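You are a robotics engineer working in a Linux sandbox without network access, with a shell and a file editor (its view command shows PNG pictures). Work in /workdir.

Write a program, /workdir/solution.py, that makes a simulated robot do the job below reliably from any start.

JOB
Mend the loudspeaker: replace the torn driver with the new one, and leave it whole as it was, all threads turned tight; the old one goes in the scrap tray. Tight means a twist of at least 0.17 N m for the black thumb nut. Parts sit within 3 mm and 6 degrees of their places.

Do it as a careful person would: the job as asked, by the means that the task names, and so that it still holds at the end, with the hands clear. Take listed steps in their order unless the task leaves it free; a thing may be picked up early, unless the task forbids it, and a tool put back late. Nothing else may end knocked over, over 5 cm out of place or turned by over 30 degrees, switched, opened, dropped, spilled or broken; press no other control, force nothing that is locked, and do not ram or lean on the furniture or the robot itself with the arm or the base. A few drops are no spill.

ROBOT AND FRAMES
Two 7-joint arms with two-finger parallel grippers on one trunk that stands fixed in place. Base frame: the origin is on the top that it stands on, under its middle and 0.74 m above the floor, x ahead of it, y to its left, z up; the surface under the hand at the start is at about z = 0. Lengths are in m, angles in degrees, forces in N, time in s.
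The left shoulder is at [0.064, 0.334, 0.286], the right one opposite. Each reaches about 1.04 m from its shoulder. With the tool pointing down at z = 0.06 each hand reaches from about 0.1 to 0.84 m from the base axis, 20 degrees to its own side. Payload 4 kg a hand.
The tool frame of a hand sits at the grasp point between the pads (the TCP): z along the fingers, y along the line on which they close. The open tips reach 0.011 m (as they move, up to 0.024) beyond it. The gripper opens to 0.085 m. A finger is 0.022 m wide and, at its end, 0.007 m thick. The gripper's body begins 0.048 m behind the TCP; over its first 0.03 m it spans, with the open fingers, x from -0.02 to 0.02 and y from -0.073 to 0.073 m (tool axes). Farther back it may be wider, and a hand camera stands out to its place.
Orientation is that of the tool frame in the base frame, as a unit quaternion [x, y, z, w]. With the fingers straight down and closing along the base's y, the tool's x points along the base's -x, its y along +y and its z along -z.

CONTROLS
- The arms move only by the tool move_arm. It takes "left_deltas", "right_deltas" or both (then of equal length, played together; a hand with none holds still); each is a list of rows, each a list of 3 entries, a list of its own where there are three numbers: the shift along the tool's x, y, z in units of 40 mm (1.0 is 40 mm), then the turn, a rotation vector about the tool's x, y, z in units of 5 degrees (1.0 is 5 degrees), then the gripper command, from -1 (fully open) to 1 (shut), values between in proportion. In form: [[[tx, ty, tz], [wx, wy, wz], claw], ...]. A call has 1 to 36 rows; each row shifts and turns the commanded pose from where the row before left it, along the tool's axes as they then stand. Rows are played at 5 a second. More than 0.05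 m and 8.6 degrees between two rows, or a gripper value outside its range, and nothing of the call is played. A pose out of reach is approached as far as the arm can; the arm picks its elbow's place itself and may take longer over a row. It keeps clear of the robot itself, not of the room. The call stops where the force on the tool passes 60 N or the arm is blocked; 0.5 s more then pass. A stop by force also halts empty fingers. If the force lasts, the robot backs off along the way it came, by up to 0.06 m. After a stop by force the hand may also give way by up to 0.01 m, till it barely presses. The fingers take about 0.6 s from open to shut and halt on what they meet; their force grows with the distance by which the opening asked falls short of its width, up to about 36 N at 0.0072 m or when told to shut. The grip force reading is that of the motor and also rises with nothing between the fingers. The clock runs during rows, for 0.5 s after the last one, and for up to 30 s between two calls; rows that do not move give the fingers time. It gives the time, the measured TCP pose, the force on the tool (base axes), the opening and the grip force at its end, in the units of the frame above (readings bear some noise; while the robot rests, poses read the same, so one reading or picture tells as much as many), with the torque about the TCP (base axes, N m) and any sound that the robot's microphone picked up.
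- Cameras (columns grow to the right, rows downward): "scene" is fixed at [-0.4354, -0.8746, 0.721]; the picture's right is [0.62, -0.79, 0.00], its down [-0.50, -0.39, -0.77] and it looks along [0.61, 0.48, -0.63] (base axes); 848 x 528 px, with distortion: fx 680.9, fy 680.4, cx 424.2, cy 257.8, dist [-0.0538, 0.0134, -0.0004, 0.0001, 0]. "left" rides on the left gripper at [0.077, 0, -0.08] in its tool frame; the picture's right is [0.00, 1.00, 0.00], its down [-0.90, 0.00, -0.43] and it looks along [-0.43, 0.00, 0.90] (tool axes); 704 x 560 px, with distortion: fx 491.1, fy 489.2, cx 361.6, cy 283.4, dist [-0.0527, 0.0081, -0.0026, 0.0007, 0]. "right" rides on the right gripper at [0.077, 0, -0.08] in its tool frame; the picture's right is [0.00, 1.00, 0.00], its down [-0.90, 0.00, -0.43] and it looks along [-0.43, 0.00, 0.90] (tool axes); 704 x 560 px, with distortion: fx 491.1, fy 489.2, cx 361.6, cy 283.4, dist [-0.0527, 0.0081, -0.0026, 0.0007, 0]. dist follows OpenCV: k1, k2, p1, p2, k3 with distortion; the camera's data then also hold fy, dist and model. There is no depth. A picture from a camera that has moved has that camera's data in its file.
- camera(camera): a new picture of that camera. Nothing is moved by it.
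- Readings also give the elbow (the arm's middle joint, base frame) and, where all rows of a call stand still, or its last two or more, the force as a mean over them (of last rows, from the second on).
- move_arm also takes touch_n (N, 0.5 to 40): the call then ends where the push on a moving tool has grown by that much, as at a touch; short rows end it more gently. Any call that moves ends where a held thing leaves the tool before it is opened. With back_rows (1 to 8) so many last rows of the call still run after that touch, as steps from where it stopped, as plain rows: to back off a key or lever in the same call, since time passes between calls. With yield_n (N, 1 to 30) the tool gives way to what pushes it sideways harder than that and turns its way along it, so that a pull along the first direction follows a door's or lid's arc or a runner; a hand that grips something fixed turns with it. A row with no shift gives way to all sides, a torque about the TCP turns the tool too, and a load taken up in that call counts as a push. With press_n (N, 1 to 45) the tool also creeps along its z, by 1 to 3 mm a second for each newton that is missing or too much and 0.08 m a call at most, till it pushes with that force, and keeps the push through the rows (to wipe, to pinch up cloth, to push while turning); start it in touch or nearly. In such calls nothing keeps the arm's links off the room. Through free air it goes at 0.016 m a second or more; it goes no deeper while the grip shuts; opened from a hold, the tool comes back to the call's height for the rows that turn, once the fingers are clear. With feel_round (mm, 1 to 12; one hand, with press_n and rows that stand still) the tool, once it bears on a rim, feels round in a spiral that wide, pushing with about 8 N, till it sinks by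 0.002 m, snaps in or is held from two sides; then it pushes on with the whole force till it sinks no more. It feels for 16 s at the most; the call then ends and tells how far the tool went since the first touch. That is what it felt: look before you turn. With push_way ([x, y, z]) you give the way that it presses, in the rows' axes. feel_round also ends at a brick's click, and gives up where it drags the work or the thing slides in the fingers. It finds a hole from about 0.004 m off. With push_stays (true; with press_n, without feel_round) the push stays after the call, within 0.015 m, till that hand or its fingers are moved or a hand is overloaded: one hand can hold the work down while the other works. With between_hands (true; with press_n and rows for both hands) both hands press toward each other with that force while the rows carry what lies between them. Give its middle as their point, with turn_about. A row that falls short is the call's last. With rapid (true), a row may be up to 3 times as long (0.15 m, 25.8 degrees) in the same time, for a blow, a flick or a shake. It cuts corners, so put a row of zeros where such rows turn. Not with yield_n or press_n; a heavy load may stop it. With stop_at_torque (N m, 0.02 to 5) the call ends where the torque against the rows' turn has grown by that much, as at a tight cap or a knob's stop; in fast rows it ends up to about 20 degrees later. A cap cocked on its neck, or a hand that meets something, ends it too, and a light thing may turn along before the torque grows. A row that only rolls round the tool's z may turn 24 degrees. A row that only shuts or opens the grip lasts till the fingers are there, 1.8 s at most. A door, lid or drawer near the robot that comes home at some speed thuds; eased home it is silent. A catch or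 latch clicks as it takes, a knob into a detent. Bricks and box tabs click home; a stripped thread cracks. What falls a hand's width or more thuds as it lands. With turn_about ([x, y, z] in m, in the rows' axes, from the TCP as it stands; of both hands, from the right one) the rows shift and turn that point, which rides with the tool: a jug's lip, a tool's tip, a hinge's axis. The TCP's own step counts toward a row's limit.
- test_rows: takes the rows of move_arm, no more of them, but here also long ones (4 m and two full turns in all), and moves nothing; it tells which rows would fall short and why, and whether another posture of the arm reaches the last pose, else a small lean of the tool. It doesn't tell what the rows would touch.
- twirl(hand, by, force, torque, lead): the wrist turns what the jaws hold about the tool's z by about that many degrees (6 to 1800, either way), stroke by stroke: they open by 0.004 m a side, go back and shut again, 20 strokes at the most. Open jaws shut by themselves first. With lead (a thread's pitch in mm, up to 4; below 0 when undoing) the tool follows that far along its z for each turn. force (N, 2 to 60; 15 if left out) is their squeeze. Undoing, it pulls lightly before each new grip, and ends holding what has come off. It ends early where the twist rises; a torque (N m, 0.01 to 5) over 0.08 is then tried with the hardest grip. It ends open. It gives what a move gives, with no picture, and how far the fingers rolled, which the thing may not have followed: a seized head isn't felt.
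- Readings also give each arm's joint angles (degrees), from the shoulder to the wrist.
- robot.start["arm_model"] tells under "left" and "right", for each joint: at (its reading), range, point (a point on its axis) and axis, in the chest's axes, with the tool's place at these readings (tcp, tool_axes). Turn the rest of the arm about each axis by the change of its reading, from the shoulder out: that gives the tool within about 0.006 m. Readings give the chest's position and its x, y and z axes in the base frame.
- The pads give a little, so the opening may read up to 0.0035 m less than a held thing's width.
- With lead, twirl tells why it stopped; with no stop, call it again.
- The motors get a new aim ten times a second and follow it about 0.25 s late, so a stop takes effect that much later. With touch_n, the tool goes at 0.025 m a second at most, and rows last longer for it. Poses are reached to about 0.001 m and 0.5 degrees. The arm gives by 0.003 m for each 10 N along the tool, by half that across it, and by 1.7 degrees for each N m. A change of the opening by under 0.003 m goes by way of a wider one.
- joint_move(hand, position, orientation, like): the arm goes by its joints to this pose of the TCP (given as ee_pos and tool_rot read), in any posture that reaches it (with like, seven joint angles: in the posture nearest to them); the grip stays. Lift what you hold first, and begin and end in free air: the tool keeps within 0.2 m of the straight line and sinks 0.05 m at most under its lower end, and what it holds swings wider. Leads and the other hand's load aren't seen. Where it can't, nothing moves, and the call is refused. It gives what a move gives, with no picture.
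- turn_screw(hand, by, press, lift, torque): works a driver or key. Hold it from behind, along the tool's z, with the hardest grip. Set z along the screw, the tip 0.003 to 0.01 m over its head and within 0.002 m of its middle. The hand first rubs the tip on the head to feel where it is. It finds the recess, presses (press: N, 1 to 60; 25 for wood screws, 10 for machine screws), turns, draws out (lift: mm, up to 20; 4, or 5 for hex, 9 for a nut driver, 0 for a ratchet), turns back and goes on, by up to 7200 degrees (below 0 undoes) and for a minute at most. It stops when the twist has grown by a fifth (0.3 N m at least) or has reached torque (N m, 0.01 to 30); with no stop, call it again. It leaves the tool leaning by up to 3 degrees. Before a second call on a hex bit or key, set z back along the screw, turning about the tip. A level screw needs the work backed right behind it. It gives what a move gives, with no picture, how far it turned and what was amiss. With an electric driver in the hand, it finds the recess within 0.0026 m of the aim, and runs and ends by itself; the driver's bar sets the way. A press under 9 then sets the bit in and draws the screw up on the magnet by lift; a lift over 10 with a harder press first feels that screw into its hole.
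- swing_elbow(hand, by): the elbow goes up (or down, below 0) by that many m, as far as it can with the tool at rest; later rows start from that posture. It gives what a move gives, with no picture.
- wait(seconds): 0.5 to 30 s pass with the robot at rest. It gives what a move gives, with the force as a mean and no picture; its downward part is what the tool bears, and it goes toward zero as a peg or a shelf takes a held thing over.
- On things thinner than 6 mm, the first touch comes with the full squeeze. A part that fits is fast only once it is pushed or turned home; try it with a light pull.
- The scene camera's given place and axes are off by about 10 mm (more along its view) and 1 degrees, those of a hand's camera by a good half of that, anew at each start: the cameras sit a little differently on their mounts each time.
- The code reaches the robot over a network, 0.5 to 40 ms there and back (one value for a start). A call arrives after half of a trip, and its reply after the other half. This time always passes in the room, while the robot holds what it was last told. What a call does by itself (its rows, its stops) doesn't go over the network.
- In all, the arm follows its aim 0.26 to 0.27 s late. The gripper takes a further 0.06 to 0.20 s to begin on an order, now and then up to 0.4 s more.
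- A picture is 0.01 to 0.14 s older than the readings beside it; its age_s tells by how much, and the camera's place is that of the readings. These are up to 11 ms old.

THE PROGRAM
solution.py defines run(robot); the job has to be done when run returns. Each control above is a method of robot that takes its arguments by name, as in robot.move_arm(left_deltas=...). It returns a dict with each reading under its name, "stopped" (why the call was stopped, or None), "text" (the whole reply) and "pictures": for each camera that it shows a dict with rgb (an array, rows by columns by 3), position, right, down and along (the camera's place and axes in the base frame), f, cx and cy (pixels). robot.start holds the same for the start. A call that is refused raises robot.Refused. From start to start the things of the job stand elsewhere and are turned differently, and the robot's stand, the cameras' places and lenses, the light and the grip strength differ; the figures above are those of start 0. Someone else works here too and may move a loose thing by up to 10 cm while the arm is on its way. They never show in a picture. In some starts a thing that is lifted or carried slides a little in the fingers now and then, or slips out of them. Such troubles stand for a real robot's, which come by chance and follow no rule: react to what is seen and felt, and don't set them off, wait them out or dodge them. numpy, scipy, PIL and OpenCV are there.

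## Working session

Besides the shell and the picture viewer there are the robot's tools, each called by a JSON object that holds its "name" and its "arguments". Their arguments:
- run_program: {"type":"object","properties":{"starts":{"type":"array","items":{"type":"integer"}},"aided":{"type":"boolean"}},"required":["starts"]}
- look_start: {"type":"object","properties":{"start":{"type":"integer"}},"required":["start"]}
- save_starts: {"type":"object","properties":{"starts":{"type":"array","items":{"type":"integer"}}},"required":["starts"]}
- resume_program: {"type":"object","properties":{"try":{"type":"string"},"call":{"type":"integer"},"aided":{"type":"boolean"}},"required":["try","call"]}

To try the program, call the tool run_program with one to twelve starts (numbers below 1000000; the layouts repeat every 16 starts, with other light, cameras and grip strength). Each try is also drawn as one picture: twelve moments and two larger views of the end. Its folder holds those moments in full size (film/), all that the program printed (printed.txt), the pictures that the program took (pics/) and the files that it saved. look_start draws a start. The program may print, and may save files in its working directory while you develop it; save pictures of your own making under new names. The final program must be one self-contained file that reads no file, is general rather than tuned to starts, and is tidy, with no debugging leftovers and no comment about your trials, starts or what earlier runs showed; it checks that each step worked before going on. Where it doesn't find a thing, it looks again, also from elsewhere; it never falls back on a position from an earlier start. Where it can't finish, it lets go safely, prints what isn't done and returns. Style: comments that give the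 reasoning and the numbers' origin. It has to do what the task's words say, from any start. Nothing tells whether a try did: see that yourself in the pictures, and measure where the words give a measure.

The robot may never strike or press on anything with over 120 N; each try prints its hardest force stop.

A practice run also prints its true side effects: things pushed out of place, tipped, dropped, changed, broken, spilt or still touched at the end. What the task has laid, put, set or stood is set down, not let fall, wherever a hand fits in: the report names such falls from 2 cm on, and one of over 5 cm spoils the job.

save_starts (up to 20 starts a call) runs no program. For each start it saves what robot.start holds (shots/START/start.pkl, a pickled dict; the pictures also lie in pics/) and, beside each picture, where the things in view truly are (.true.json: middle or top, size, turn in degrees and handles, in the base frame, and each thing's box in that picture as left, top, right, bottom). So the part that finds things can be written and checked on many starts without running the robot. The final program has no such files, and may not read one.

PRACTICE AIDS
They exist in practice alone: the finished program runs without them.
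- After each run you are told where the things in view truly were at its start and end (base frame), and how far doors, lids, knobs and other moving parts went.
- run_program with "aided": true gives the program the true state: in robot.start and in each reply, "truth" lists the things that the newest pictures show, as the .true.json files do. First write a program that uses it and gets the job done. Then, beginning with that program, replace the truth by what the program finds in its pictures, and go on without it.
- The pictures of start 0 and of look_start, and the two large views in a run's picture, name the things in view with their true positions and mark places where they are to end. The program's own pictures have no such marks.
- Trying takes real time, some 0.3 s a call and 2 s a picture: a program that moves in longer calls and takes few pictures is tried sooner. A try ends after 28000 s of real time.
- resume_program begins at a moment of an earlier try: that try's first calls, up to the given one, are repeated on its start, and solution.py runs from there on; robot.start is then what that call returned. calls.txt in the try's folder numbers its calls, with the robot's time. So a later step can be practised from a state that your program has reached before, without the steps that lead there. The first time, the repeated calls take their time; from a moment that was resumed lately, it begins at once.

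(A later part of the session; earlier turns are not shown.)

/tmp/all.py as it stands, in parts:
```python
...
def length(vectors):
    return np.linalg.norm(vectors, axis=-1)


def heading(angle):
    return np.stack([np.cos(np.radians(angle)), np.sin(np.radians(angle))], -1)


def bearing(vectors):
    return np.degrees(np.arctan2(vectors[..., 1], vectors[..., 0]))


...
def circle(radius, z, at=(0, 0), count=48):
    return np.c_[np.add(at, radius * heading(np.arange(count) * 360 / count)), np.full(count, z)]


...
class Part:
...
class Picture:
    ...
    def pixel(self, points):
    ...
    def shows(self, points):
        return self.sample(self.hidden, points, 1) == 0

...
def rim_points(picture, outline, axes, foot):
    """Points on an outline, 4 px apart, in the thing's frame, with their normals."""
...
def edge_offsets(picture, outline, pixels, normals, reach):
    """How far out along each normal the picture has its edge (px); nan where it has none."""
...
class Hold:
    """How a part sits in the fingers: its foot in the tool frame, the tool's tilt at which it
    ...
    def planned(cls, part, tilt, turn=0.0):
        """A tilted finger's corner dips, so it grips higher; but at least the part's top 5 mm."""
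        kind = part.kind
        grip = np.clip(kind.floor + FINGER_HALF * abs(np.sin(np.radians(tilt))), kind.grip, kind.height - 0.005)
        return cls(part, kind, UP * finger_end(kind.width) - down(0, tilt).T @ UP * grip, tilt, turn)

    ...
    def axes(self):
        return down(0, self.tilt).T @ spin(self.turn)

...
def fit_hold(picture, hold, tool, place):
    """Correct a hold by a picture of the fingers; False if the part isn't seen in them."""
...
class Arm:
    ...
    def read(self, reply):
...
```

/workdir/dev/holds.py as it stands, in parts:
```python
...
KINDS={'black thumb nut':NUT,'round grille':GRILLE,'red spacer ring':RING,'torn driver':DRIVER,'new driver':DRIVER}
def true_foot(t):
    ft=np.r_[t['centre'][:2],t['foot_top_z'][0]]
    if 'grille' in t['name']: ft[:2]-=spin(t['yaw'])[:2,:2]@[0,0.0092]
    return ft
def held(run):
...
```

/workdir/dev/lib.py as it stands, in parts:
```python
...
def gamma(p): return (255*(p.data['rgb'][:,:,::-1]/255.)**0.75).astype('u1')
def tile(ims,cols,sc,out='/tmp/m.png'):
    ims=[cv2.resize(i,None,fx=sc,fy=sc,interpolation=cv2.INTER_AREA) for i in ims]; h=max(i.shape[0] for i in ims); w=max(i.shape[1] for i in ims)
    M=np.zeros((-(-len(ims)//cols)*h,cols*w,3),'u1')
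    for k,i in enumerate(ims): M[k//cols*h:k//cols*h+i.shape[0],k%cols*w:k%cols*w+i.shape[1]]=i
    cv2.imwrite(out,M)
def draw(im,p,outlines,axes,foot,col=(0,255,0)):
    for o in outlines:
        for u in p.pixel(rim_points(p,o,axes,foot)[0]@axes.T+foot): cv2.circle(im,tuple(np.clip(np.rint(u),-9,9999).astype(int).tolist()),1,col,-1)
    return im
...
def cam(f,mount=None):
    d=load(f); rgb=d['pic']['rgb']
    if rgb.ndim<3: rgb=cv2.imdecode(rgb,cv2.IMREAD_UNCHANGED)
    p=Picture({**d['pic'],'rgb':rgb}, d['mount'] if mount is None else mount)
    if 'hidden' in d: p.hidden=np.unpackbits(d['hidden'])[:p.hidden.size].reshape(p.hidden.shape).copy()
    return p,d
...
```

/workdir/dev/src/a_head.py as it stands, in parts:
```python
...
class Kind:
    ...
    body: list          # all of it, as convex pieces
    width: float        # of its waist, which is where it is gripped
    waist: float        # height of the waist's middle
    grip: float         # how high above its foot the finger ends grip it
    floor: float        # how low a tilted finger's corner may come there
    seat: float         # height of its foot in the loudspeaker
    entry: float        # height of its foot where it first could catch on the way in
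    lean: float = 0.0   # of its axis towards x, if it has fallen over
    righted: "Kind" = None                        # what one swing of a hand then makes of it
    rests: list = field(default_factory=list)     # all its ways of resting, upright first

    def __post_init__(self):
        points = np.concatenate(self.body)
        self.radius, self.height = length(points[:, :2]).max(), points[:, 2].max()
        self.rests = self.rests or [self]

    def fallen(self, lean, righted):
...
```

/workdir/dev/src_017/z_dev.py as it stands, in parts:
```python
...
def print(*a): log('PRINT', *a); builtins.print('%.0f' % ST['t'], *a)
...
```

```bash
cd /workdir && cat dev/src/z_dev.py dev/stub.py /tmp/f.sh dev/lib.py dev/lg.sh
```

```text
# ================================================================ dev wrapper
import pickle, time, traceback, os, json, glob, builtins
np.set_printoptions(precision=3, suppress=True, linewidth=200)
LOG = open('log.txt', 'w')
ST = dict(t=0, calls=0, pics=0, truth=[], cpu=time.process_time())
def log(*a): builtins.print('%6.1f' % ST['t'], *a, file=LOG, flush=True)
def print(*a): log('PRINT', *a); builtins.print('%.0f' % ST['t'], *a)
def P(p): return '(%.1f %.1f %.1f y%.1f t%.1f)' % (*(p[:3] * 1000), *p[3:])
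def mm(v): return None if v is None else np.round(np.array(v) * 1000, 1)
class Spy:
    def __init__(s, robot): s.r = robot; s.start = robot.start; s.Refused = robot.Refused
    def __getattr__(s, name):
        def call(**k):
            ST['calls'] += 1
            try: rep = getattr(s.r, name)(**k)
            except s.Refused as e: log('REFUSED', name, e); raise
            ST['t'] = rep.get('time_s', ST['t'])
            if name == 'camera':
                ST['pics'] += 1; ST['truth'] = rep.get('truth', [])
            snd = [v for kk, v in rep.items() if ('sound' in kk or 'heard' in kk) and v]
            if snd: log('SOUND', snd)
            if name == 'test_rows' and 'every row' not in rep['text']: log('   test:', rep['text'][-400:].replace('\n', ' | '))
            if name == 'swing_elbow': log('   swing', k['hand'], np.round(rep[k['hand'] + '_joint angles']))
            if name == 'move_arm':
                side = 'left' if 'left_deltas' in k else 'right'; ST['stop'] = rep['stopped']
                if rep['stopped'] and 'asked' not in rep['stopped'] and 'feel_round' not in k: log('   STOP', rep['stopped'], rep[side + '_ee_pos'], rep[side + '_ft_force'], rep[side + '_gripper_width'])
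                ex = [l for l in rep['text'].split('\n') if not l.startswith(('left_', 'right_', 'chest', 'time_s', 'stopped')) and 'joints allow' not in l and l.strip()]
                if ex: log('   text', ex)
                if length(np.array(rep[side + '_ft_force'])) > 9: log('   FORCE', rep[side + '_ft_force'], rep[side + '_ee_pos'])
            return rep
        return call
NAMES = {'nut': 'black thumb nut', 'grille': 'round grille', 'ring': 'red spacer ring', 'torn': 'torn driver', 'new': 'new driver'}
def true_of(name, near):
    key = next((v for k, v in NAMES.items() if k in name), name)
    c = [t for t in ST['truth'] if key in t['name'] and 'centre' in t]
    if not c or near is None: return None
    t = min(c, key=lambda t: length(np.array(t['centre'][:2]) - near[:2]))
    ft = np.r_[t['centre'][:2], t['foot_top_z'][0]]
    if 'grille' in key: ft[:2] -= spin(t['yaw'])[:2, :2] @ [0, 0.0092]
    if 'cabinet' in key: ft[:2] += spin(t['yaw'])[:2, :2] @ [0, 0.0067]
    return ft, t['yaw'], t['tilt']
def err(name, foot, yaw=None):
    t = true_of(name, foot)
    return '' if t is None else ' | err %s yaw %s tilt %s' % (mm(foot - t[0]), t[1] if yaw is None else '%.1f' % wrap(yaw - t[1]), t[2])
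def spy(cls, name, text):
    old = getattr(cls, name)
    def new(s, *a, **k):
        r = old(s, *a, **k)
        try:
            t = text(s, r, *a, **k)
            if t is not None: log(' ', name, t)
        except Exception: log('LOGFAIL', name, traceback.format_exc())
        return r
    setattr(cls, name, new)
def keep(s, pic, arm):
    pickle.dump(dict(pic={**pic.data, 'rgb': cv2.imencode('.png', pic.data['rgb'])[1]}, hidden=np.packbits(pic.hidden), mount=arm.mount, p=arm.place, R=arm.axes, w=arm.width, tone=arm.tone, truth=ST['truth'],
                     hold=arm.hold and (arm.hold.foot, arm.hold.tilt, arm.hold.turn)), open('cam_%06.1f.pkl' % ST['t'], 'wb'))
_fit = fit
def fit(*a, **k):
    r = _fit(*a, **k); ST['shares'] = np.round(r[1], 2); return r
_init = Replan.__init__
Replan.__init__ = lambda s, *a: (log('   replan:', *a), _init(s, *a))[1]
NoWay.__init__ = lambda s, *a: (log('   noway:', *a), _init(s, *a))[1]
spy(Scout, 'look', keep)
spy(Scout, 'hints', lambda s, r, thing: [mm(x) for x in r])
spy(Pilot, 'drive', lambda s, r, arm, way, onward=(): f"{arm.side} {P(way[-1])} top {max(w[2] for w in way):.2f} q {np.round(arm.joints[:3])} elb {length(arm.elbow - arm.links(arm.pose[None])[0, 1]):.2f}")
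spy(Scout, 'see_cabinet', lambda s, r, p: f"{r} {ST['shares']} {mm(s.bench.cabinet[:2])} {s.bench.cabinet[2]:.2f}" + err('cabinet', np.r_[s.bench.cabinet[:2], 0], s.bench.cabinet[2]))
spy(Scout, 'find_cabinet', lambda s, r: f"{ST['shares']} {s.bench.cabinet} tone {s.busy.tone:.3f}" + err('cabinet', np.r_[s.bench.cabinet[:2], 0], s.bench.cabinet[2]))
spy(Scout, 'see_tray', lambda s, r, p: f"{r} {ST['shares']} {s.bench.tray}" + err('scrap tray', np.r_[s.bench.tray[:2], 0], s.bench.tray[2]))
spy(Scout, 'spot_tray', lambda s, r, p, t: f"{ST['shares']} {s.bench.tray}" + err('scrap tray', np.r_[s.bench.tray[:2], 0], s.bench.tray[2]) if r else None)
spy(Scout, 'see_part', lambda s, r, p, part: f"{part.name} {r} {ST['shares']} {mm(part.foot)}" + err(part.name, part.foot, part.yaw if part.kind is GRILLE else None))
spy(Scout, 'find_part', lambda s, r, part, near: f"{part.name} {ST['shares']} {mm(part.foot)}" + err(part.name, part.foot))
spy(Scout, 'likely', lambda s, r, p, t, part, *a: f"{part.name} {[mm(x) for x in r]}" if r else None)
spy(Scout, 'see_hold', lambda s, r, arm, p: f"{arm.hold.part.name} {ST['shares']} foot-plan {mm(arm.hold.foot - Hold.planned(arm.hold.part, arm.pose[4]).foot)} dtilt {arm.hold.tilt - arm.pose[4]:.1f} w {arm.width}" + err(arm.hold.part.name, arm.place + arm.axes @ arm.hold.foot))
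spy(Scout, 'calibrate', lambda s, r, arm: f"{arm.side} {mm(arm.mount[:3])} {np.degrees(arm.mount[3:])} n {ST.get('n')} rms {ST.get('rms'):.2f}")
_ls = least_squares
def least_squares(*a, **k):
    r = _ls(*a, **k); ST['rms'] = r.fun.std(); ST['n'] = len(r.fun) // 2; return r
spy(Arm, 'creep', lambda s, r, z, *a: f"{r} to {z*1000:.1f} at {P(s.measured())} f {s.force}")
spy(Job, 'plan_pick', lambda s, r, part, where, ch: f"{part.name} {where} {r[0].side} {P(r[2])} {P(r[3])}")
spy(Job, 'plan_turning', lambda s, r, nut, ch: f"{nut.name} {r[0].side} tilt {r[1].tilt:.1f} {r[2][0]:.0f}..{r[2][-1]:.0f} at {r[3]:.0f}")
spy(Job, 'stroke_ends', lambda s, r, *a: np.round(r))
spy(Arm, 'feel_round', lambda s, r: f"{P(s.measured())} {ST.get('stop')}")
spy(Arm, 'untwist', lambda s, r: np.round(s.joints))
spy(Arm, 'twist', lambda s, r: f"{r:.3f}" if r > 0.07 else None)
spy(Job, 'spin_on', lambda s, r, arm, hold, *a: f"{r} {hold.part.undone:.0f}")
spy(Job, 'stroke', lambda s, r, arm, hold, *a, **k: f"{r} {hold.part.undone:.0f} off {mm(arm.place - arm.pose[:3])} f {arm.force} q3 {arm.joints[2]:.0f} w {arm.width}" if r or DEV.get('strokes') else None)
def save(job, k):
    b = job.bench
    pickle.dump(dict(k=k, calls=ST['calls'], bench={n: getattr(b, n) for n in ('cabinet', 'tray', 'shunned', 'open_spots')}, empty=np.packbits(b.empty),
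                     parts=[(p.mounted, p.foot, p.yaw, p.undone) for p in b.parts], arms=[(a.mount, a.tone, a.opening) for a in job.arms], busy=job.busy and job.busy.side,
                     where=[a.place for a in job.arms]), open('state_%02d.pkl' % k, 'wb'))
def restore(job, d):
    b = job.bench; b.__dict__.update(d['bench']); b.empty = np.unpackbits(d['empty'])[:b.empty.size].reshape(b.empty.shape) > 0
    for p, v in zip(b.parts, d['parts']): p.mounted, p.foot, p.yaw, p.undone = v
    for a, v in zip(job.arms, d['arms']): a.mount, a.tone, a.opening = v
    job.busy = next((a for a in job.arms if a.side == d['busy']), None); b.refresh()
def run(robot):
    job = Job(Spy(robot)); steps = job.steps(); first = 0; ST['t'] = robot.start['time_s']
    if DEV.get('state'):
        ds = [pickle.load(open(f, 'rb')) for f in glob.glob(DEV['state'])]
        d = min(ds, key=lambda d: sum(length(a.place - w) for a, w in zip(job.arms, d['where']))); restore(job, d); first = d['k']
    def wrapped(k, name, step):
        def go():
            log('STEP', k, name, 'calls', ST['calls'], 'cpu %.0f' % (time.process_time() - ST['cpu'])); save(job, k)
            step()
        return name, go
    chosen = [wrapped(k, *s) for k, s in enumerate(steps) if k >= first and k in DEV.get('steps', range(99))]
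    job.steps = lambda: chosen + ([('probe', lambda: probe(job))] if DEV.get('probe') else [])
    try: job.mend()
    except Exception: log(traceback.format_exc()); builtins.print(traceback.format_exc()[-600:])
    save(job, 99); log('END calls', ST['calls'], 'pics', ST['pics'], 'cpu %.0f' % (time.process_time() - ST['cpu']))
# planner test with a perfect stub robot, things from the truth
exec(open('/workdir/dev/lib.py').read())
import sys
class Stub:
    class Refused(Exception): pass
    def __init__(s,i):
        s.start=load(f'/workdir/shots/{i}/start.pkl'); s.st=dict(s.start); s.t=0; s.job=None
    def test_rows(s,**k): 
        assert len(list(k.values())[0])<=36
        return {'text':'every row is in reach'}
    def wait(s,seconds): return s.st
    def swing_elbow(s,hand,by): s.st[hand+'_joint angles'][2]=0; return s.st
    def move_arm(s,touch_n=None,stop_at_torque=None,**k):
        (key,rows),=k.items(); side=key[:-7]; p=np.array(s.st[side+'_ee_pos']); R=Rotation.from_quat(s.st[side+'_tool_rot']); s.st['stopped']=None
        arm=[a for a in s.job.arms if a.side==side][0]; assert 1<=len(rows)<=36; s.t+=0.5+0.2*len(rows)
        for sh,tu,c in rows:
            assert length(np.array(sh))*0.04<=0.05 and length(np.array(tu))*5<=8.6,(sh,tu)
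            p=p+R.apply(np.array(sh)*0.04); R=R*Rotation.from_rotvec(np.array(tu)*5,degrees=True)
        if touch_n and arm.hold and rows[-1][0][2]>0: p[2]+=0.006; s.st['stopped']='asked line'
        s.st[side+'_wrist_torque']=[0,0,max(0,(25-s.part.undone)*0.006) if hasattr(s,'part') else 0]
        y=bearing(R.as_matrix()[:,1])+90
        s.st[side+"_ee_pos"]=p; s.st[side+"_elbow"]=arm.links(np.r_[p,y,0][None])[0,1]; s.st[side+'_tool_rot']=R.as_quat(); s.st[side+'_gripper_width']=(1-c)/2*0.085 if c<1 else s.part.kind.width
        q=list(s.st[side+'_joint angles']); q[6]=arm.hand*wrap(y-bearing(p[:2]-arm.column)); s.st[side+'_joint angles']=q
        return s.st
def f(p): return '(%.3f %.3f %.3f y%.0f t%.0f)'%tuple(p)
class J(Job):
    def look(s,arm): return None
    def see_cabinet(s,p): return True
    def see_tray(s,p): return True
    def see_part(s,p,q): return True
    def see_hold(s,a,p): pass
    def calibrate(s,arm): arm.mount+=1e-6
    def aim(s,arm,where,foot,yaw): return foot,yaw
    def shut(s,arm,part): s.robot.part=part; super().shut(arm,part)
    def plan_pick(s,part,where,ch):
        t=time.time(); r=super().plan_pick(part,where,ch); arm,h,take,put,foot=r
        if arm.mount.any(): print('   pick',part.name,where,arm.side,f(take),f(put),'%.1f %.1f'%(s.grips_at(arm,h,part.foot,take[3])[1][0],s.grips_at(arm,h,foot,put[3])[1][0]),'%.1fs'%(time.time()-t))
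        return r
    def plan_turning(s,nut,ch):
        arm,h,y,_=r=super().plan_turning(nut,ch)
        if arm.mount.any() and nut.mounted: print('   turn',nut.name,arm.side,'tilt',h.tilt,'%.0f..%.0f'%(y[0],y[-1]),'%.1f'%s.grips_at(arm,h,nut.foot,y)[1].max())
        return r
    def let_go(s,arm,foot,m):
        if not m and arm.hold.part.kind is NUT: print('        parked',foot[:2])
        super().let_go(arm,foot,m)
    def drive(s,arm,way,onward=()):
        if V>1 or (V and sys._getframe(1).f_code.co_name=='step_aside'): print('        ',sys._getframe(1).f_code.co_name,arm.side,f(way[-1]),'top %.2f'%max(w[2] for w in way))
        super().drive(arm,way,onward)
    def route(s,arm,a,b,o=()):
        try: return super().route(arm,a,b,o)
        except Replan: raise
    def survey(s):
        b=s.bench; T=s.T; c=T['loudspeaker cabinet']
        b.set_cabinet(np.r_[np.array(c['centre'][:2])+spin(c['yaw'])[:2,:2]@[0,0.0067],c['yaw']])
        t=T.get('scrap tray',dict(centre=[0.13,0.17],yaw=40)); b.tray=np.r_[t['centre'][:2],t['yaw']]; b.new.foot=np.r_[T['new driver']['centre'][:2],0]
        l=T.get('loudspeaker leaflet',dict(centre=[-0.2,-0.15],yaw=90)); lp=np.r_[l['centre'][:2],l['yaw']]
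        n=heading(s.normal); d=CELLS[...,:2]@n; back=lp[:2]@n+0.12
        ok=(d<back)&(d>back-0.6)&(length(CELLS[...,:2]-b.cabinet[:2])<0.45)&(from_edges(CELLS,lp,np.array([0.21,0.1]))>0)&~b.footprints(0.01)
        b.empty[:]=ok
        fs=[f for f in sorted(glob.glob('/workdir/runs/*/state_01.pkl')) if int(f.split('_start')[1].split('/')[0])%16==s.layout%16]
        if fs:
            d=pickle.load(open(fs[-1],'rb')); b.empty=np.unpackbits(d['empty'])[:b.empty.size].reshape(b.empty.shape)>0; b.tray=d['bench']['tray']
        b.refresh()
        s.busy=min(s.arms,key=lambda a:length(a.column-b.cabinet[:2])); s.busy.mount+=1e-6
V=int(sys.argv[1])
_r=Arm.refuse
def refuse(s,p,why):
    print("      refuse",s.side,why,f(p[0])); _r(s,p,why)
Arm.refuse=refuse
for i in map(int,sys.argv[2:]):
    r=Stub(i); j=J(r); r.job=j; j.T=truths(i); j.layout=i; j.normal={0:0,5:180,11:180}.get(i,45); print('layout',i); t=time.time(); j.mend(); print('  sim %.0f cpu %.0f'%(r.t,time.time()-t))
grep -v -e 'pick nut' | sed 's/the //g; s/spacer //; s/ in its place/ >seat/; s/ on table/ >table/; s/ in scrap tray/ >tray/; s/ [0-9.]*s$//; s/0\.\([0-9][0-9]\)[0-9]/.\1/g' | cut -c1-150
import glob,pickle,json,os,time
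exec(''.join(open(f).read() for f in sorted(glob.glob('/workdir/dev/src/[a-y]_*.py'))))
np.set_printoptions(precision=2, suppress=True, linewidth=200)
def load(f): return pickle.load(open(sorted(glob.glob(f))[0],'rb'))
def gamma(p): return (255*(p.data['rgb'][:,:,::-1]/255.)**0.75).astype('u1')
def tile(ims,cols,sc,out='/tmp/m.png'):
    ims=[cv2.resize(i,None,fx=sc,fy=sc,interpolation=cv2.INTER_AREA) for i in ims]; h=max(i.shape[0] for i in ims); w=max(i.shape[1] for i in ims)
    M=np.zeros((-(-len(ims)//cols)*h,cols*w,3),'u1')
    for k,i in enumerate(ims): M[k//cols*h:k//cols*h+i.shape[0],k%cols*w:k%cols*w+i.shape[1]]=i
    cv2.imwrite(out,M)
def draw(im,p,outlines,axes,foot,col=(0,255,0)):
    for o in outlines:
        for u in p.pixel(rim_points(p,o,axes,foot)[0]@axes.T+foot): cv2.circle(im,tuple(np.clip(np.rint(u),-9,9999).astype(int).tolist()),1,col,-1)
    return im
def truths(i):
    d={}
    for j in [k for k in map(int,os.listdir('/workdir/shots')) if k%16==i%16]:
      for f in ('scene','left','right'):
        for x in json.load(open(f'/workdir/shots/{j}/pics/000_{f}.true.json'))['things']:
            if 'centre' in x: d[x['name']]=x
    return d
def cam(f,mount=None):
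    d=load(f); rgb=d['pic']['rgb']
    if rgb.ndim<3: rgb=cv2.imdecode(rgb,cv2.IMREAD_UNCHANGED)
    p=Picture({**d['pic'],'rgb':rgb}, d['mount'] if mount is None else mount)
    if 'hidden' in d: p.hidden=np.unpackbits(d['hidden'])[:p.hidden.size].reshape(p.hidden.shape).copy()
    return p,d
def label(im,t): cv2.putText(im,t,(6,24),0,0.8,(0,255,255),2); return im
#!/bin/sh
# lg.sh RUN_START t0 t1 [exclude]
awk -v a=$2 -v b=$3 '$1+0>=a && $1+0<=b' /workdir/runs/$(echo $1 | sed 's/_/_start/')/log.txt | grep -v -e "${4:-XXXX}" | sed 's/  */ /g' | cut -c1-${W:-150}
```

```bash
cd /workdir && (time python3 dev/stub.py 0 0 1 2 3 4 5 6 7 > /tmp/s1.txt 2>&1 &) ; time python3 dev/stub.py 0 8 9 10 11 12 13 14 15 > /tmp/s2.txt 2>&1; sleep 20; cat /tmp/s1.txt /tmp/s2.txt | grep -v -e pick -e turn -e parked | cut -c1-160
```

```text
layout 0
The loudspeaker is mended.
  sim 1339 cpu 9
layout 1
The loudspeaker is mended.
  sim 1397 cpu 14
layout 2
The loudspeaker is mended.
  sim 1353 cpu 12
layout 3
The loudspeaker is mended.
  sim 1352 cpu 12
layout 4
The loudspeaker is mended.
  sim 1349 cpu 16
layout 5
The loudspeaker is mended.
  sim 1321 cpu 14
layout 6
The loudspeaker is mended.
  sim 1309 cpu 14
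layout 7
The loudspeaker is mended.
  sim 1363 cpu 13
layout 8
The loudspeaker is mended.
  sim 1304 cpu 11
layout 9
The loudspeaker is mended.
  sim 1389 cpu 16
layout 10
The loudspeaker is mended.
  sim 1351 cpu 11
layout 11
      refuse left no way is clear (-0.106 0.160 0.062 y-180 t-18)
The loudspeaker is mended.
  sim 1481 cpu 17
layout 12
The loudspeaker is mended.
  sim 1354 cpu 14
layout 13
The loudspeaker is mended.
  sim 1353 cpu 17
layout 14
The loudspeaker is mended.
  sim 1355 cpu 12
layout 15
The loudspeaker is mended.
  sim 1360 cpu 12
real	1m47.792s
user	1m44.099s
sys	0m1.231s

real	1m53.157s
user	1m49.143s
sys	0m1.582s
```

```bash
cd /workdir && cat dev/holdfit.py dev/holds.py; ls runs; ls runs/017_start121 | head -5; du -sh runs; df -h /workdir | tail -1
```

```text
__name__='x'
exec(open('/workdir/dev/holds.py').read())
np.set_printoptions(precision=1,suppress=True,linewidth=220)
STARTS=(112,114,118,121,123,124,131,138,143,117)
def carries(key,runs=None):
    out=[]
    for run in runs or [f'017_start{s}' for s in STARTS]:
        last=None
        for f,t,foot,h in held(run):
            tt=float(f[-10:-4]); new=last is None or last[1]!=t['name'] or tt-last[0]>45; last=tt,t['name']
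            if key in t['name']:
                if new: out.append([])
                p,d=cam(f); out[-1].append((run[-3:]+':%d'%tt,p,d,t,foot))
    return out
def loosefit(p,d,kind,outlines,h,lee,reach=10):
    hold=Hold(Part('',kind,0),h[0].copy(),h[1],h[2]); middle=UP*kind.grip; tool,place=d['R'],d['p']
    def pose(v):
        axes=tool@down(0,v[3]).T@spin(v[4]); return axes,place+tool@v[:3]-axes@middle
    g=np.r_[hold.foot+hold.axes()@middle,hold.tilt,hold.turn]
    v,sh=fit(p,outlines,pose,g,lee,reach)
    return v-g,sh,pose(v)
exec(open('/workdir/dev/lib.py').read())
KINDS={'black thumb nut':NUT,'round grille':GRILLE,'red spacer ring':RING,'torn driver':DRIVER,'new driver':DRIVER}
def true_foot(t):
    ft=np.r_[t['centre'][:2],t['foot_top_z'][0]]
    if 'grille' in t['name']: ft[:2]-=spin(t['yaw'])[:2,:2]@[0,0.0092]
    return ft
def held(run):
    out=[]
    for f in sorted(glob.glob(f'/workdir/runs/{run}/cam_*.pkl')):
        d=pickle.load(open(f,'rb'))
        if not d['hold']: continue
        est=d['p']+d['R']@d['hold'][0]
        c=[t for t in d['truth'] if t['name'] in KINDS and 'centre' in t and abs(KINDS[t['name']].width-d['w'])<0.004]
        if not c: continue
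        t=min(c,key=lambda t:length(true_foot(t)-est))
        if length(true_foot(t)-est)>0.02: continue
        out.append((f,t,(true_foot(t)-d['p'])@d['R'],d['hold']))
    return out
if __name__=='__main__':
    import sys
    for run in sorted(os.listdir('/workdir/runs')):
        if not run.startswith(sys.argv[1]): continue
        H=held(run); last=None; s=''
        for f,t,foot,h in H:
            tt=float(f[-10:-4]); new=last is None or last[1]!=t['name'] or tt-last[0]>45
            if new: ref=foot
            elif length((foot-ref))>0.0017 or t['tilt']>2: s+=f" {tt:.0f}:{t['name'][-4:]}{np.round((foot-ref)*1000,1)}t{t['tilt']}"
            if new and length(foot-h[0])>0.0017: s+=f" FIRST{tt:.0f}:{t['name'][-4:]}{np.round((foot-h[0])*1000,1)}t{t['tilt']}"
            last=tt,t['name']
        print(run,len(H),s)
002_start14
003_start14
004_start14
005_start14
006_start13
006_start14
006_start29
006_start30
006_start45
006_start46
007_start14
007_start30
007_start46
008_start14
008_start30
008_start46
008_start62
009_start14
010_start14
011_start14
011_start30
013_start1
013_start11
013_start14
013_start4
014_start0
014_start1
014_start11
014_start14
014_start3
014_start5
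014_start7
014_start8
015_start0
015_start3
015_start5
016_start0
016_start14
017_start112
017_start114
017_start117
017_start118
017_start121
017_start123
017_start124
017_start131
017_start138
017_start143
calls.txt
cam_0005.7.pkl
cam_0010.8.pkl
cam_0023.6.pkl
cam_0031.1.pkl
2.4G	runs
/dev/vda        252G  4.0G   78G   5% /
```

```bash
cd /workdir && cat > /tmp/t1.py <<'E'
__name__='x'
exec(open('/workdir/dev/holds.py').read())
import sys
np.set_printoptions(precision=2,suppress=True,linewidth=220)
res={}
for s in sys.argv[1:]:
    for f,t,foot,h in held(f'017_start{s}'):
        p,d=cam(f); kind=KINDS[t['name']]
        R=d['R']; yaw=bearing(R[:,1])+90; tilt=np.degrees(np.arctan2(R[:2,2]@heading(yaw),-R[2,2]))
        hold=Hold.planned(Part('',kind,0),tilt,h[2]); t0=time.time()
        ok=fit_hold(p,hold,d['R'],d['p'])
        e=(d['R']@(hold.foot-foot))*1000
        res.setdefault(t['name'],[]).append(np.r_[ok,e,hold.tilt-tilt,hold.sunk*1000,time.time()-t0])
        if not ok or length(e[:2])>1.5 or hold.sunk>0.0012: print(f[-28:],t['name'],ok,e,'dt %.1f sunk %.1f'%(hold.tilt-tilt,hold.sunk*1000),t['tilt'])
for k,v in res.items():
    v=np.array(v); print(k,len(v),'mean',v.mean(0),'sd',v.std(0))
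E
(python3 /tmp/t1.py 112 114 118 121 123 > /tmp/a.txt 2>&1 &); python3 /tmp/t1.py 124 131 138 143 117 2>&1 | cut -c1-170; sleep 5; cut -c1-170 /tmp/a.txt
```

```text
Traceback (most recent call last):
  File "/tmp/t1.py", line 2, in <module>
    exec(open('/workdir/dev/holds.py').read())
    ~~~~^^^^^^^^^^^^^^^^^^^^^^^^^^^^^^^^^^^^^^
  File "<string>", line 1, in <module>
  File "<string>", line 2, in <module>
  File "<string>", line 104, in <module>
AttributeError: 'NoneType' object has no attribute '__dict__'. Did you mean: '__dir__'?
Traceback (most recent call last):
  File "/tmp/t1.py", line 2, in <module>
    exec(open('/workdir/dev/holds.py').read())
    ~~~~^^^^^^^^^^^^^^^^^^^^^^^^^^^^^^^^^^^^^^
  File "<string>", line 1, in <module>
  File "<string>", line 2, in <module>
  File "<string>", line 104, in <module>
AttributeError: 'NoneType' object has no attribute '__dict__'. Did you mean: '__dir__'?
```

```bash
cd /workdir && sed -i 's/    righted: "Kind" = None                        # what one swing/    righted: object = None                        # what one swing/' dev/src/a_head.py && grep -n '"Kind"' dev/src/*.py; (python3 /tmp/t1.py 112 114 118 121 123 > /tmp/a.txt 2>&1 &); python3 /tmp/t1.py 124 131 138 143 117 2>&1 | cut -c1-170; sleep 8; cut -c1-170 /tmp/a.txt
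```

```text
/017_start124/cam_0324.6.pkl black thumb nut True [-0.11  1.19  0.41] dt 0.0 sunk 1.6 0
/017_start124/cam_0344.8.pkl black thumb nut True [1.21 1.03 0.46] dt -0.0 sunk 2.1 0
/017_start124/cam_0607.8.pkl black thumb nut True [ 0.16  0.76 -0.19] dt 0.1 sunk 1.8 0
/017_start124/cam_0620.5.pkl black thumb nut True [-0.09  0.2   0.06] dt -0.1 sunk 5.1 0
/017_start124/cam_0814.5.pkl black thumb nut True [ 0.35 -0.39  0.48] dt 0.6 sunk 1.8 1
/017_start124/cam_0819.8.pkl black thumb nut True [0.49 0.23 0.36] dt 0.6 sunk 1.9 1
/017_start124/cam_0861.4.pkl round grille True [1.32 0.97 0.32] dt -0.2 sunk 0.0 0
/017_start124/cam_1299.5.pkl black thumb nut True [ 0.    0.34 -0.63] dt 0.1 sunk 3.3 0
/017_start124/cam_1306.4.pkl black thumb nut True [ 0.15  0.5  -0.56] dt 0.4 sunk 3.3 1
/017_start124/cam_1308.0.pkl black thumb nut True [0.37 0.79 0.02] dt 0.4 sunk 3.3 1
/017_start131/cam_0365.4.pkl black thumb nut True [-0.29  0.3  -0.57] dt 0.0 sunk 1.4 0
/017_start131/cam_0373.2.pkl black thumb nut True [ 0.52 -0.3  -0.87] dt 0.2 sunk 1.3 1
/017_start131/cam_0568.9.pkl black thumb nut True [-0.37  0.16 -0.  ] dt 0.3 sunk 1.8 0
/017_start131/cam_0579.1.pkl black thumb nut True [ 0.18 -0.54 -0.38] dt -0.1 sunk 1.4 0
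/017_start131/cam_2012.0.pkl black thumb nut True [ 1.6  -0.05  2.69] dt 0.4 sunk 1.9 1
/017_start131/cam_2016.5.pkl black thumb nut True [1.42 0.32 2.23] dt 0.5 sunk 1.7 1
/017_start131/cam_2021.0.pkl black thumb nut True [1.04 0.48 2.93] dt 0.5 sunk 1.6 1
/017_start131/cam_2025.5.pkl black thumb nut True [ 1.22 -0.02  2.26] dt 0.6 sunk 1.9 1
/017_start138/cam_0345.7.pkl black thumb nut True [ 0.51  0.95 -0.14] dt -0.1 sunk 2.2 0
/017_start138/cam_0357.9.pkl black thumb nut True [0.71 1.18 0.56] dt 0.6 sunk 2.1 1
/017_start138/cam_0628.0.pkl black thumb nut True [-0.01  0.85 -0.53] dt -0.1 sunk 1.9 0
/017_start138/cam_0635.7.pkl black thumb nut True [-0.17  0.84 -0.09] dt -0.1 sunk 1.9 0
/017_start138/cam_1109.6.pkl red spacer ring True [1.62 0.44 0.16] dt -0.1 sunk 0.8 0
/017_start138/cam_1142.7.pkl round grille True [1.63 0.45 0.03] dt 0.0 sunk 0.0 0
/017_start138/cam_1149.2.pkl round grille True [1.73 0.32 0.44] dt 0.2 sunk 0.0 0
/017_start138/cam_1150.9.pkl round grille True [1.46 0.55 0.79] dt 0.2 sunk 0.0 0
/017_start138/cam_1176.3.pkl black thumb nut True [1.72 0.88 0.19] dt 0.2 sunk 0.0 1
/017_start138/cam_1181.9.pkl black thumb nut True [2.04 0.42 0.31] dt -0.0 sunk 0.3 1
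/017_start138/cam_1183.6.pkl black thumb nut True [1.54 0.38 0.58] dt 0.2 sunk 0.0 1
/017_start138/cam_1905.9.pkl black thumb nut True [1.75 1.29 3.01] dt 0.4 sunk 2.5 1
/017_start143/cam_0593.5.pkl black thumb nut True [-0.02 -0.21  0.31] dt 0.1 sunk 1.6 0
/017_start143/cam_0600.7.pkl black thumb nut True [-0.13 -0.8   0.44] dt 0.2 sunk 1.6 0
/017_start143/cam_0805.0.pkl black thumb nut True [0.52 0.17 0.13] dt 0.0 sunk 1.6 0
/017_start143/cam_0818.0.pkl black thumb nut True [ 0.49 -0.59  0.86] dt 0.2 sunk 1.5 0
/017_start143/cam_0861.3.pkl round grille True [ 0.84 -1.4   0.09] dt -0.0 sunk 0.2 0
/017_start143/cam_0927.6.pkl torn driver True [ 0.4  -0.46  1.02] dt -0.7 sunk 1.6 0
/017_start143/cam_0932.5.pkl torn driver True [-0.06 -0.61  0.91] dt -0.7 sunk 1.6 0
/017_start143/cam_0964.4.pkl new driver True [-1.1  -1.11 -0.64] dt 0.5 sunk 0.0 0
/017_start143/cam_1013.9.pkl red spacer ring True [ 0.99 -1.22 -0.42] dt 0.7 sunk 0.0 0
/017_start143/cam_1507.8.pkl black thumb nut True [-0.39 -0.04  0.04] dt 0.0 sunk 1.8 0
/017_start143/cam_1512.3.pkl black thumb nut True [-0.38 -0.14  0.13] dt 0.5 sunk 1.8 1
/017_start143/cam_1514.1.pkl black thumb nut True [ 0.34 -0.4   0.64] dt 0.6 sunk 1.7 1
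/017_start143/cam_2011.9.pkl black thumb nut True [ 0.13 -0.68  1.2 ] dt 0.1 sunk 1.8 0
/017_start143/cam_2019.1.pkl black thumb nut True [0.68 0.25 0.36] dt -0.0 sunk 1.3 0
/017_start117/cam_0373.7.pkl black thumb nut True [-1.01 -1.18 -0.1 ] dt 0.4 sunk 0.6 1
/017_start117/cam_0565.1.pkl black thumb nut True [-0.52 -0.84  0.39] dt 0.2 sunk 1.8 0
/017_start117/cam_0570.9.pkl black thumb nut True [-0.69 -1.02  0.25] dt 0.1 sunk 1.6 0
/017_start117/cam_0765.8.pkl black thumb nut True [-0.12 -0.78 -0.54] dt 0.1 sunk 1.2 0
/017_start117/cam_0838.0.pkl red spacer ring True [-0.56 -1.57 -0.3 ] dt 0.3 sunk 0.0 0
black thumb nut 69 mean [1.   0.37 0.02 0.15 0.17 1.17 0.05] sd [0.   0.61 0.65 0.82 0.24 1.   0.03]
round grille 22 mean [ 1.    0.73 -0.11 -0.12 -0.06  0.07  0.05] sd [0.   0.63 0.66 0.44 0.13 0.15 0.01]
red spacer ring 30 mean [ 1.    0.32 -0.14  0.22 -0.16  0.29  0.05] sd [0.   0.7  0.71 0.47 0.85 0.34 0.01]
torn driver 10 mean [ 1.    0.23 -0.29  0.42 -0.24  0.5   0.05] sd [0.   0.39 0.58 0.38 0.48 0.58 0.01]
new driver 12 mean [ 1.   -0.15 -0.1   0.14  0.3   0.08  0.05] sd [0.   0.7  0.62 0.49 0.37 0.14 0.01]
/017_start112/cam_0327.4.pkl black thumb nut True [-0.46 -1.09 -0.2 ] dt 0.1 sunk 1.3 0
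/017_start112/cam_0723.2.pkl black thumb nut True [-0.72 -0.16 -0.04] dt 0.1 sunk 2.0 0
/017_start112/cam_0731.4.pkl black thumb nut True [-0.79 -0.37 -0.26] dt -0.1 sunk 1.6 0
/017_start112/cam_0803.9.pkl red spacer ring True [-1.71  0.01 -0.28] dt 1.1 sunk 0.0 0
/017_start112/cam_0977.7.pkl black thumb nut True [-1.41 -1.12  0.2 ] dt 0.0 sunk 0.4 0
/017_start114/cam_0371.4.pkl black thumb nut True [-0.23  0.3  -0.03] dt -0.1 sunk 1.9 0
/017_start114/cam_0380.8.pkl black thumb nut True [-0.58  0.91 -0.03] dt 0.6 sunk 1.7 1
/017_start114/cam_0587.8.pkl black thumb nut True [-0.42  0.23  0.22] dt 0.3 sunk 1.3 1
/017_start114/cam_0834.5.pkl black thumb nut True [-0.62  0.64  0.37] dt 0.4 sunk 1.3 1
/017_start114/cam_1040.5.pkl red spacer ring True [-0.45  0.07 -0.35] dt 0.1 sunk 2.6 1
/017_start114/cam_1042.5.pkl red spacer ring True [ 0.15 -0.3   1.34] dt -1.6 sunk 3.1 2
/017_start114/cam_1050.0.pkl red spacer ring True [-0.31  0.05  1.11] dt 0.5 sunk 3.1 1
/017_start114/cam_1058.4.pkl red spacer ring True [-0.44  0.18  0.52] dt 0.6 sunk 3.1 1
/017_start114/cam_1073.2.pkl red spacer ring True [-0.1   0.45  0.36] dt 0.4 sunk 3.2 1
/017_start114/cam_1087.4.pkl red spacer ring True [-0.52  0.67  0.38] dt 0.5 sunk 3.1 1
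/017_start114/cam_1104.5.pkl red spacer ring True [-0.42  0.27  0.18] dt 0.2 sunk 3.2 0
/017_start114/cam_1129.5.pkl red spacer ring True [-0.55  0.16  0.7 ] dt 0.8 sunk 3.1 1
/017_start114/cam_1131.3.pkl red spacer ring True [-0.24  0.69  0.78] dt 0.6 sunk 3.1 1
/017_start114/cam_1137.9.pkl red spacer ring True [-0.3   0.48  0.18] dt 0.6 sunk 3.1 1
/017_start114/cam_1197.8.pkl black thumb nut True [-0.29 -0.03 -0.3 ] dt 0.0 sunk 1.6 0
/017_start114/cam_1202.4.pkl black thumb nut True [ 0.36 -0.2   0.15] dt -0.1 sunk 1.7 0
/017_start114/cam_1204.2.pkl black thumb nut True [-0.45  0.19 -0.35] dt -0.0 sunk 1.7 1
/017_start114/cam_2084.3.pkl black thumb nut True [1.97 1.18 4.23] dt 0.4 sunk 3.7 1
/017_start114/cam_2088.9.pkl black thumb nut True [2.08 0.97 3.37] dt 0.4 sunk 3.8 1
/017_start114/cam_2093.3.pkl black thumb nut True [2.14 0.79 3.98] dt 0.5 sunk 3.6 1
/017_start114/cam_2097.9.pkl black thumb nut True [2.35 0.93 3.67] dt 0.4 sunk 3.8 1
/017_start118/cam_0384.2.pkl black thumb nut True [ 0.5   0.17 -0.43] dt -0.6 sunk 2.6 1
/017_start118/cam_0391.2.pkl black thumb nut True [-0.04 -0.09  0.18] dt 0.5 sunk 2.6 2
/017_start118/cam_0598.8.pkl black thumb nut True [-0.14 -0.19  0.45] dt 0.3 sunk 1.4 0
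/017_start118/cam_1578.9.pkl black thumb nut True [2.21 0.95 3.67] dt 0.2 sunk 2.6 1
/017_start118/cam_1583.5.pkl black thumb nut True [1.82 1.42 3.68] dt 0.3 sunk 2.6 1
/017_start118/cam_1588.1.pkl black thumb nut True [1.56 1.08 3.51] dt 0.5 sunk 2.4 1
/017_start118/cam_1592.7.pkl black thumb nut True [1.12 0.99 4.29] dt 0.2 sunk 2.4 1
/017_start121/cam_0654.1.pkl black thumb nut True [-0.08  0.36  0.44] dt 0.1 sunk 1.9 0
/017_start121/cam_0995.6.pkl red spacer ring True [-0.11 -0.29  0.64] dt 1.4 sunk 1.5 1
/017_start121/cam_1008.2.pkl red spacer ring True [ 0.14 -0.47  0.77] dt -0.7 sunk 1.6 1
/017_start121/cam_1124.0.pkl red spacer ring True [ 1.71 -0.01 -0.4 ] dt 0.8 sunk 0.0 0
black thumb nut 62 mean [1.   0.11 0.04 0.47 0.21 1.04 0.06] sd [0.   0.86 0.58 1.33 0.29 1.06 0.07]
round grille 22 mean [1.   0.32 0.09 0.31 0.03 0.19 0.05] sd [0.   0.66 0.41 0.36 0.31 0.35 0.01]
red spacer ring 30 mean [ 1.   -0.09  0.06  0.32 -0.05  1.25  0.05] sd [0.   0.67 0.36 0.51 1.06 1.36 0.01]
torn driver 8 mean [ 1.   -0.11  0.05  0.44 -0.23  0.49  0.05] sd [0.   0.52 0.32 0.25 0.48 0.3  0.01]
new driver 14 mean [1.   0.07 0.02 0.17 0.53 0.   0.07] sd [0.   0.65 0.5  0.39 0.3  0.   0.06]
```

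```bash
cd /workdir && cat > /tmp/t2.py <<'E'
__name__='x'
exec(open('/workdir/dev/holds.py').read())
ims=[]
for s,tt in ((114,'2084.3'),(118,'1578.9'),(131,'2012.0'),(138,'1905.9')):
    for f,t,foot,h in held(f'017_start{s}'):
        if tt not in f: continue
        p,d=cam(f); kind=KINDS[t['name']]
        R=d['R']; yaw=bearing(R[:,1])+90; tilt=np.degrees(np.arctan2(R[:2,2]@heading(yaw),-R[2,2]))
        hold=Hold.planned(Part('',kind,0),tilt,h[2]); pl=hold.foot.copy()
        ok=fit_hold(p,hold,d['R'],d['p'])
        print(s,tilt,d['w'],'true-plan',(foot-pl)*1000,'fit-plan',(hold.foot-pl)*1000,'old',(h[0]-pl)*1000,t)
        im=gamma(p); draw(im,p,kind.outlines,R@hold.axes(),d['p']+R@hold.foot); draw(im,p,kind.outlines,np.eye(3),true_foot(t),(0,0,255))
        c=p.pixel(d['p']+R@hold.foot).astype(int); ims.append(cv2.resize(im[c[1]-120:c[1]+100,c[0]-110:c[0]+110],None,fx=2.2,fy=2.2))
tile(ims,4,1)
E
python3 /tmp/t2.py; sh dev/lg.sh 017_114 2050 2100 | head -20
```

```text
114 -0.6774116650444464 0.0248 true-plan [-0.37  0.56  0.47] fit-plan [ 1.83  0.08 -3.79] old [-1.44  0.01  0.97] {'name': 'black thumb nut', 'centre': [0.195, -0.275, 0.146], 'size': [0.025, 0.025, 0.03], 'yaw': -73.0, 'tilt': 1, 'foot_top_z': [0.13, 0.161]}
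118 -1.5118455080859745 0.024 true-plan [-1.97 -0.62  1.1 ] fit-plan [ 0.31 -0.24 -2.63] old [-3.25  0.02  2.95] {'name': 'black thumb nut', 'centre': [0.174, -0.26, 0.149], 'size': [0.025, 0.025, 0.03], 'yaw': 77.0, 'tilt': 1, 'foot_top_z': [0.134, 0.164]}
131 -0.731977555356741 0.0245 true-plan [-0.12 -0.54  0.73] fit-plan [ 1.35 -0.   -1.98] old [-1.39 -0.21  2.55] {'name': 'black thumb nut', 'centre': [0.188, -0.289, 0.147], 'size': [0.025, 0.025, 0.03], 'yaw': 18.0, 'tilt': 1, 'foot_top_z': [0.132, 0.162]}
138 -1.1051871963716795 0.025 true-plan [-0.33  0.17  0.47] fit-plan [ 1.76 -0.17 -2.57] old [-0.94 -0.3   2.14] {'name': 'black thumb nut', 'centre': [0.197, -0.258, 0.147], 'size': [0.025, 0.025, 0.03], 'yaw': 123.0, 'tilt': 1, 'foot_top_z': [0.132, 0.162]}
2059.2 twist 0.258
2059.2 spin_on True -183
2061.7 STEP 12 screw on nut 3 calls 1050 cpu 44
2061.7 plan_turning nut 3 left tilt 0.0 -102..74 at -22
2061.7 plan_pick nut 3 in its place left (362.5 -322.7 40.2 y-75.0 t0.0) (193.5 -275.7 135.2 y-20.0 t0.0)
2066.6 drive left (362.5 -322.7 75.2 y-75.0 t0.0) top 0.20 q [64. 76. -9.] elb 0.02
2066.6 see_part nut 3 True [1. 0.68] [ 362.6 -323.1 0. ] | err [-0.4 -0.1 0. ] yaw -167.0 tilt 0
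2073.3 creep False to 40.2 at (363.9 -322.7 40.4 y-75.2 t0.0) f [ 0.4 -0.1 -0.3]
2076.6 see_hold nut 3 [0.93 0.6 ] foot-plan [-1.2 0. 1.1] dtilt -1.0 w 0.0248 | err [-0.5 1.3 -1. ] yaw -167.0 tilt 0
2076.6 plan_turning nut 3 left tilt -1.0 -102..82 at -22
2084.3 drive left (195.3 -275.1 171.3 y18.4 t-1.0) top 0.20 q [78. 48. 3.] elb 0.01
2084.3 PRINT Trying to screw on nut 3: nut 3 is not in the fingers as it should be
2086.2 STEP 12 screw on nut 3 calls 1063 cpu 45
2086.2 plan_turning nut 3 left tilt -1.0 -102..82 at -22
2088.9 drive left (195.3 -275.1 171.3 y18.4 t-1.0) top 0.20 q [78. 49. 3.] elb 0.00
2088.9 PRINT Trying to screw on nut 3: nut 3 is not in the fingers as it should be
2090.8 STEP 12 screw on nut 3 calls 1067 cpu 45
2090.8 plan_turning nut 3 left tilt -1.0 -102..82 at -22
2093.3 drive left (195.3 -275.1 171.3 y18.4 t-1.0) top 0.20 q [78. 48. 3.] elb 0.01
2093.3 PRINT Trying to screw on nut 3: nut 3 is not in the fingers as it should be
```

View /tmp/m.png

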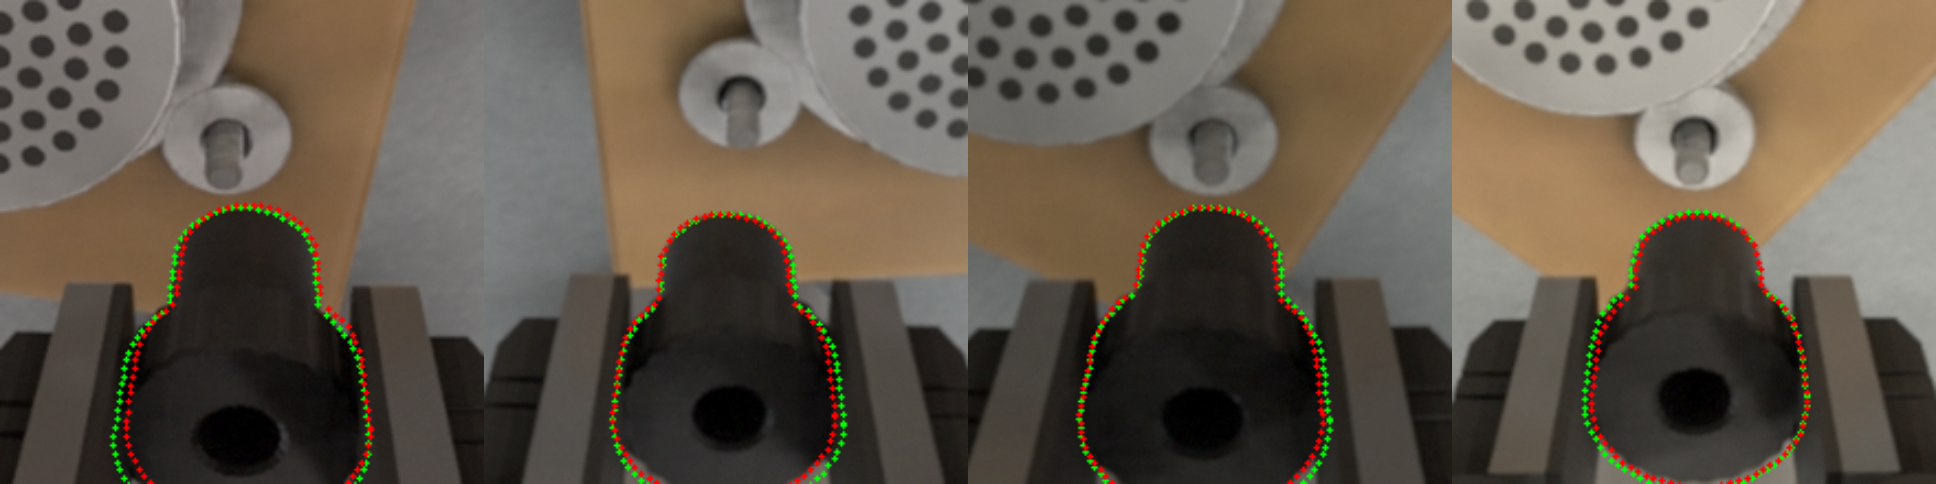

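```bash
cd /workdir && cat > /tmp/t2.py <<'E'
__name__='x'
exec(open('/workdir/dev/holds.py').read())
ims=[]
for s,tt in ((114,'2084.3'),(118,'1578.9'),(131,'2012.0'),(138,'1905.9')):
    for f,t,foot,h in held(f'017_start{s}'):
        if tt not in f: continue
        p,d=cam(f); kind=KINDS[t['name']]
        R=d['R']; yaw=bearing(R[:,1])+90; tilt=np.degrees(np.arctan2(R[:2,2]@heading(yaw),-R[2,2]))
        hold=Hold.planned(Part('',kind,0),tilt,h[2]); pl=hold.foot.copy()
        ok=fit_hold(p,hold,d['R'],d['p'])
        im=(255*(p.data['rgb'][:,:,::-1]/255.)**0.5).astype('u1'); im[p.hidden>0,0]=200
        o=kind.outlines[0]; axes,ft=R@hold.axes(),d['p']+R@hold.foot
        pts,nr=rim_points(p,o,axes,ft); W=pts@axes.T+ft; vis=p.shows(W); px=p.pixel(W)[vis]; off=edge_offsets(p,o,px,nr[vis],6)
        c=p.pixel(ft).astype(int); x0,y0=c[0]-110,c[1]-70; im=cv2.resize(im[y0:y0+220,x0:x0+220],None,fx=2.2,fy=2.2)
        for u,n,f_ in zip(px,nr[vis],off):
            cv2.circle(im,tuple(((u-(x0,y0)+.5)*2.2).astype(int).tolist()),1,(0,255,0),-1)
            if not np.isnan(f_): cv2.circle(im,tuple(((u+n*f_-(x0,y0)+.5)*2.2).astype(int).tolist()),1,(0,0,255),-1)
        ims.append(im)
tile(ims,4,1)
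E
python3 /tmp/t2.py
```

```text
(no output)
```

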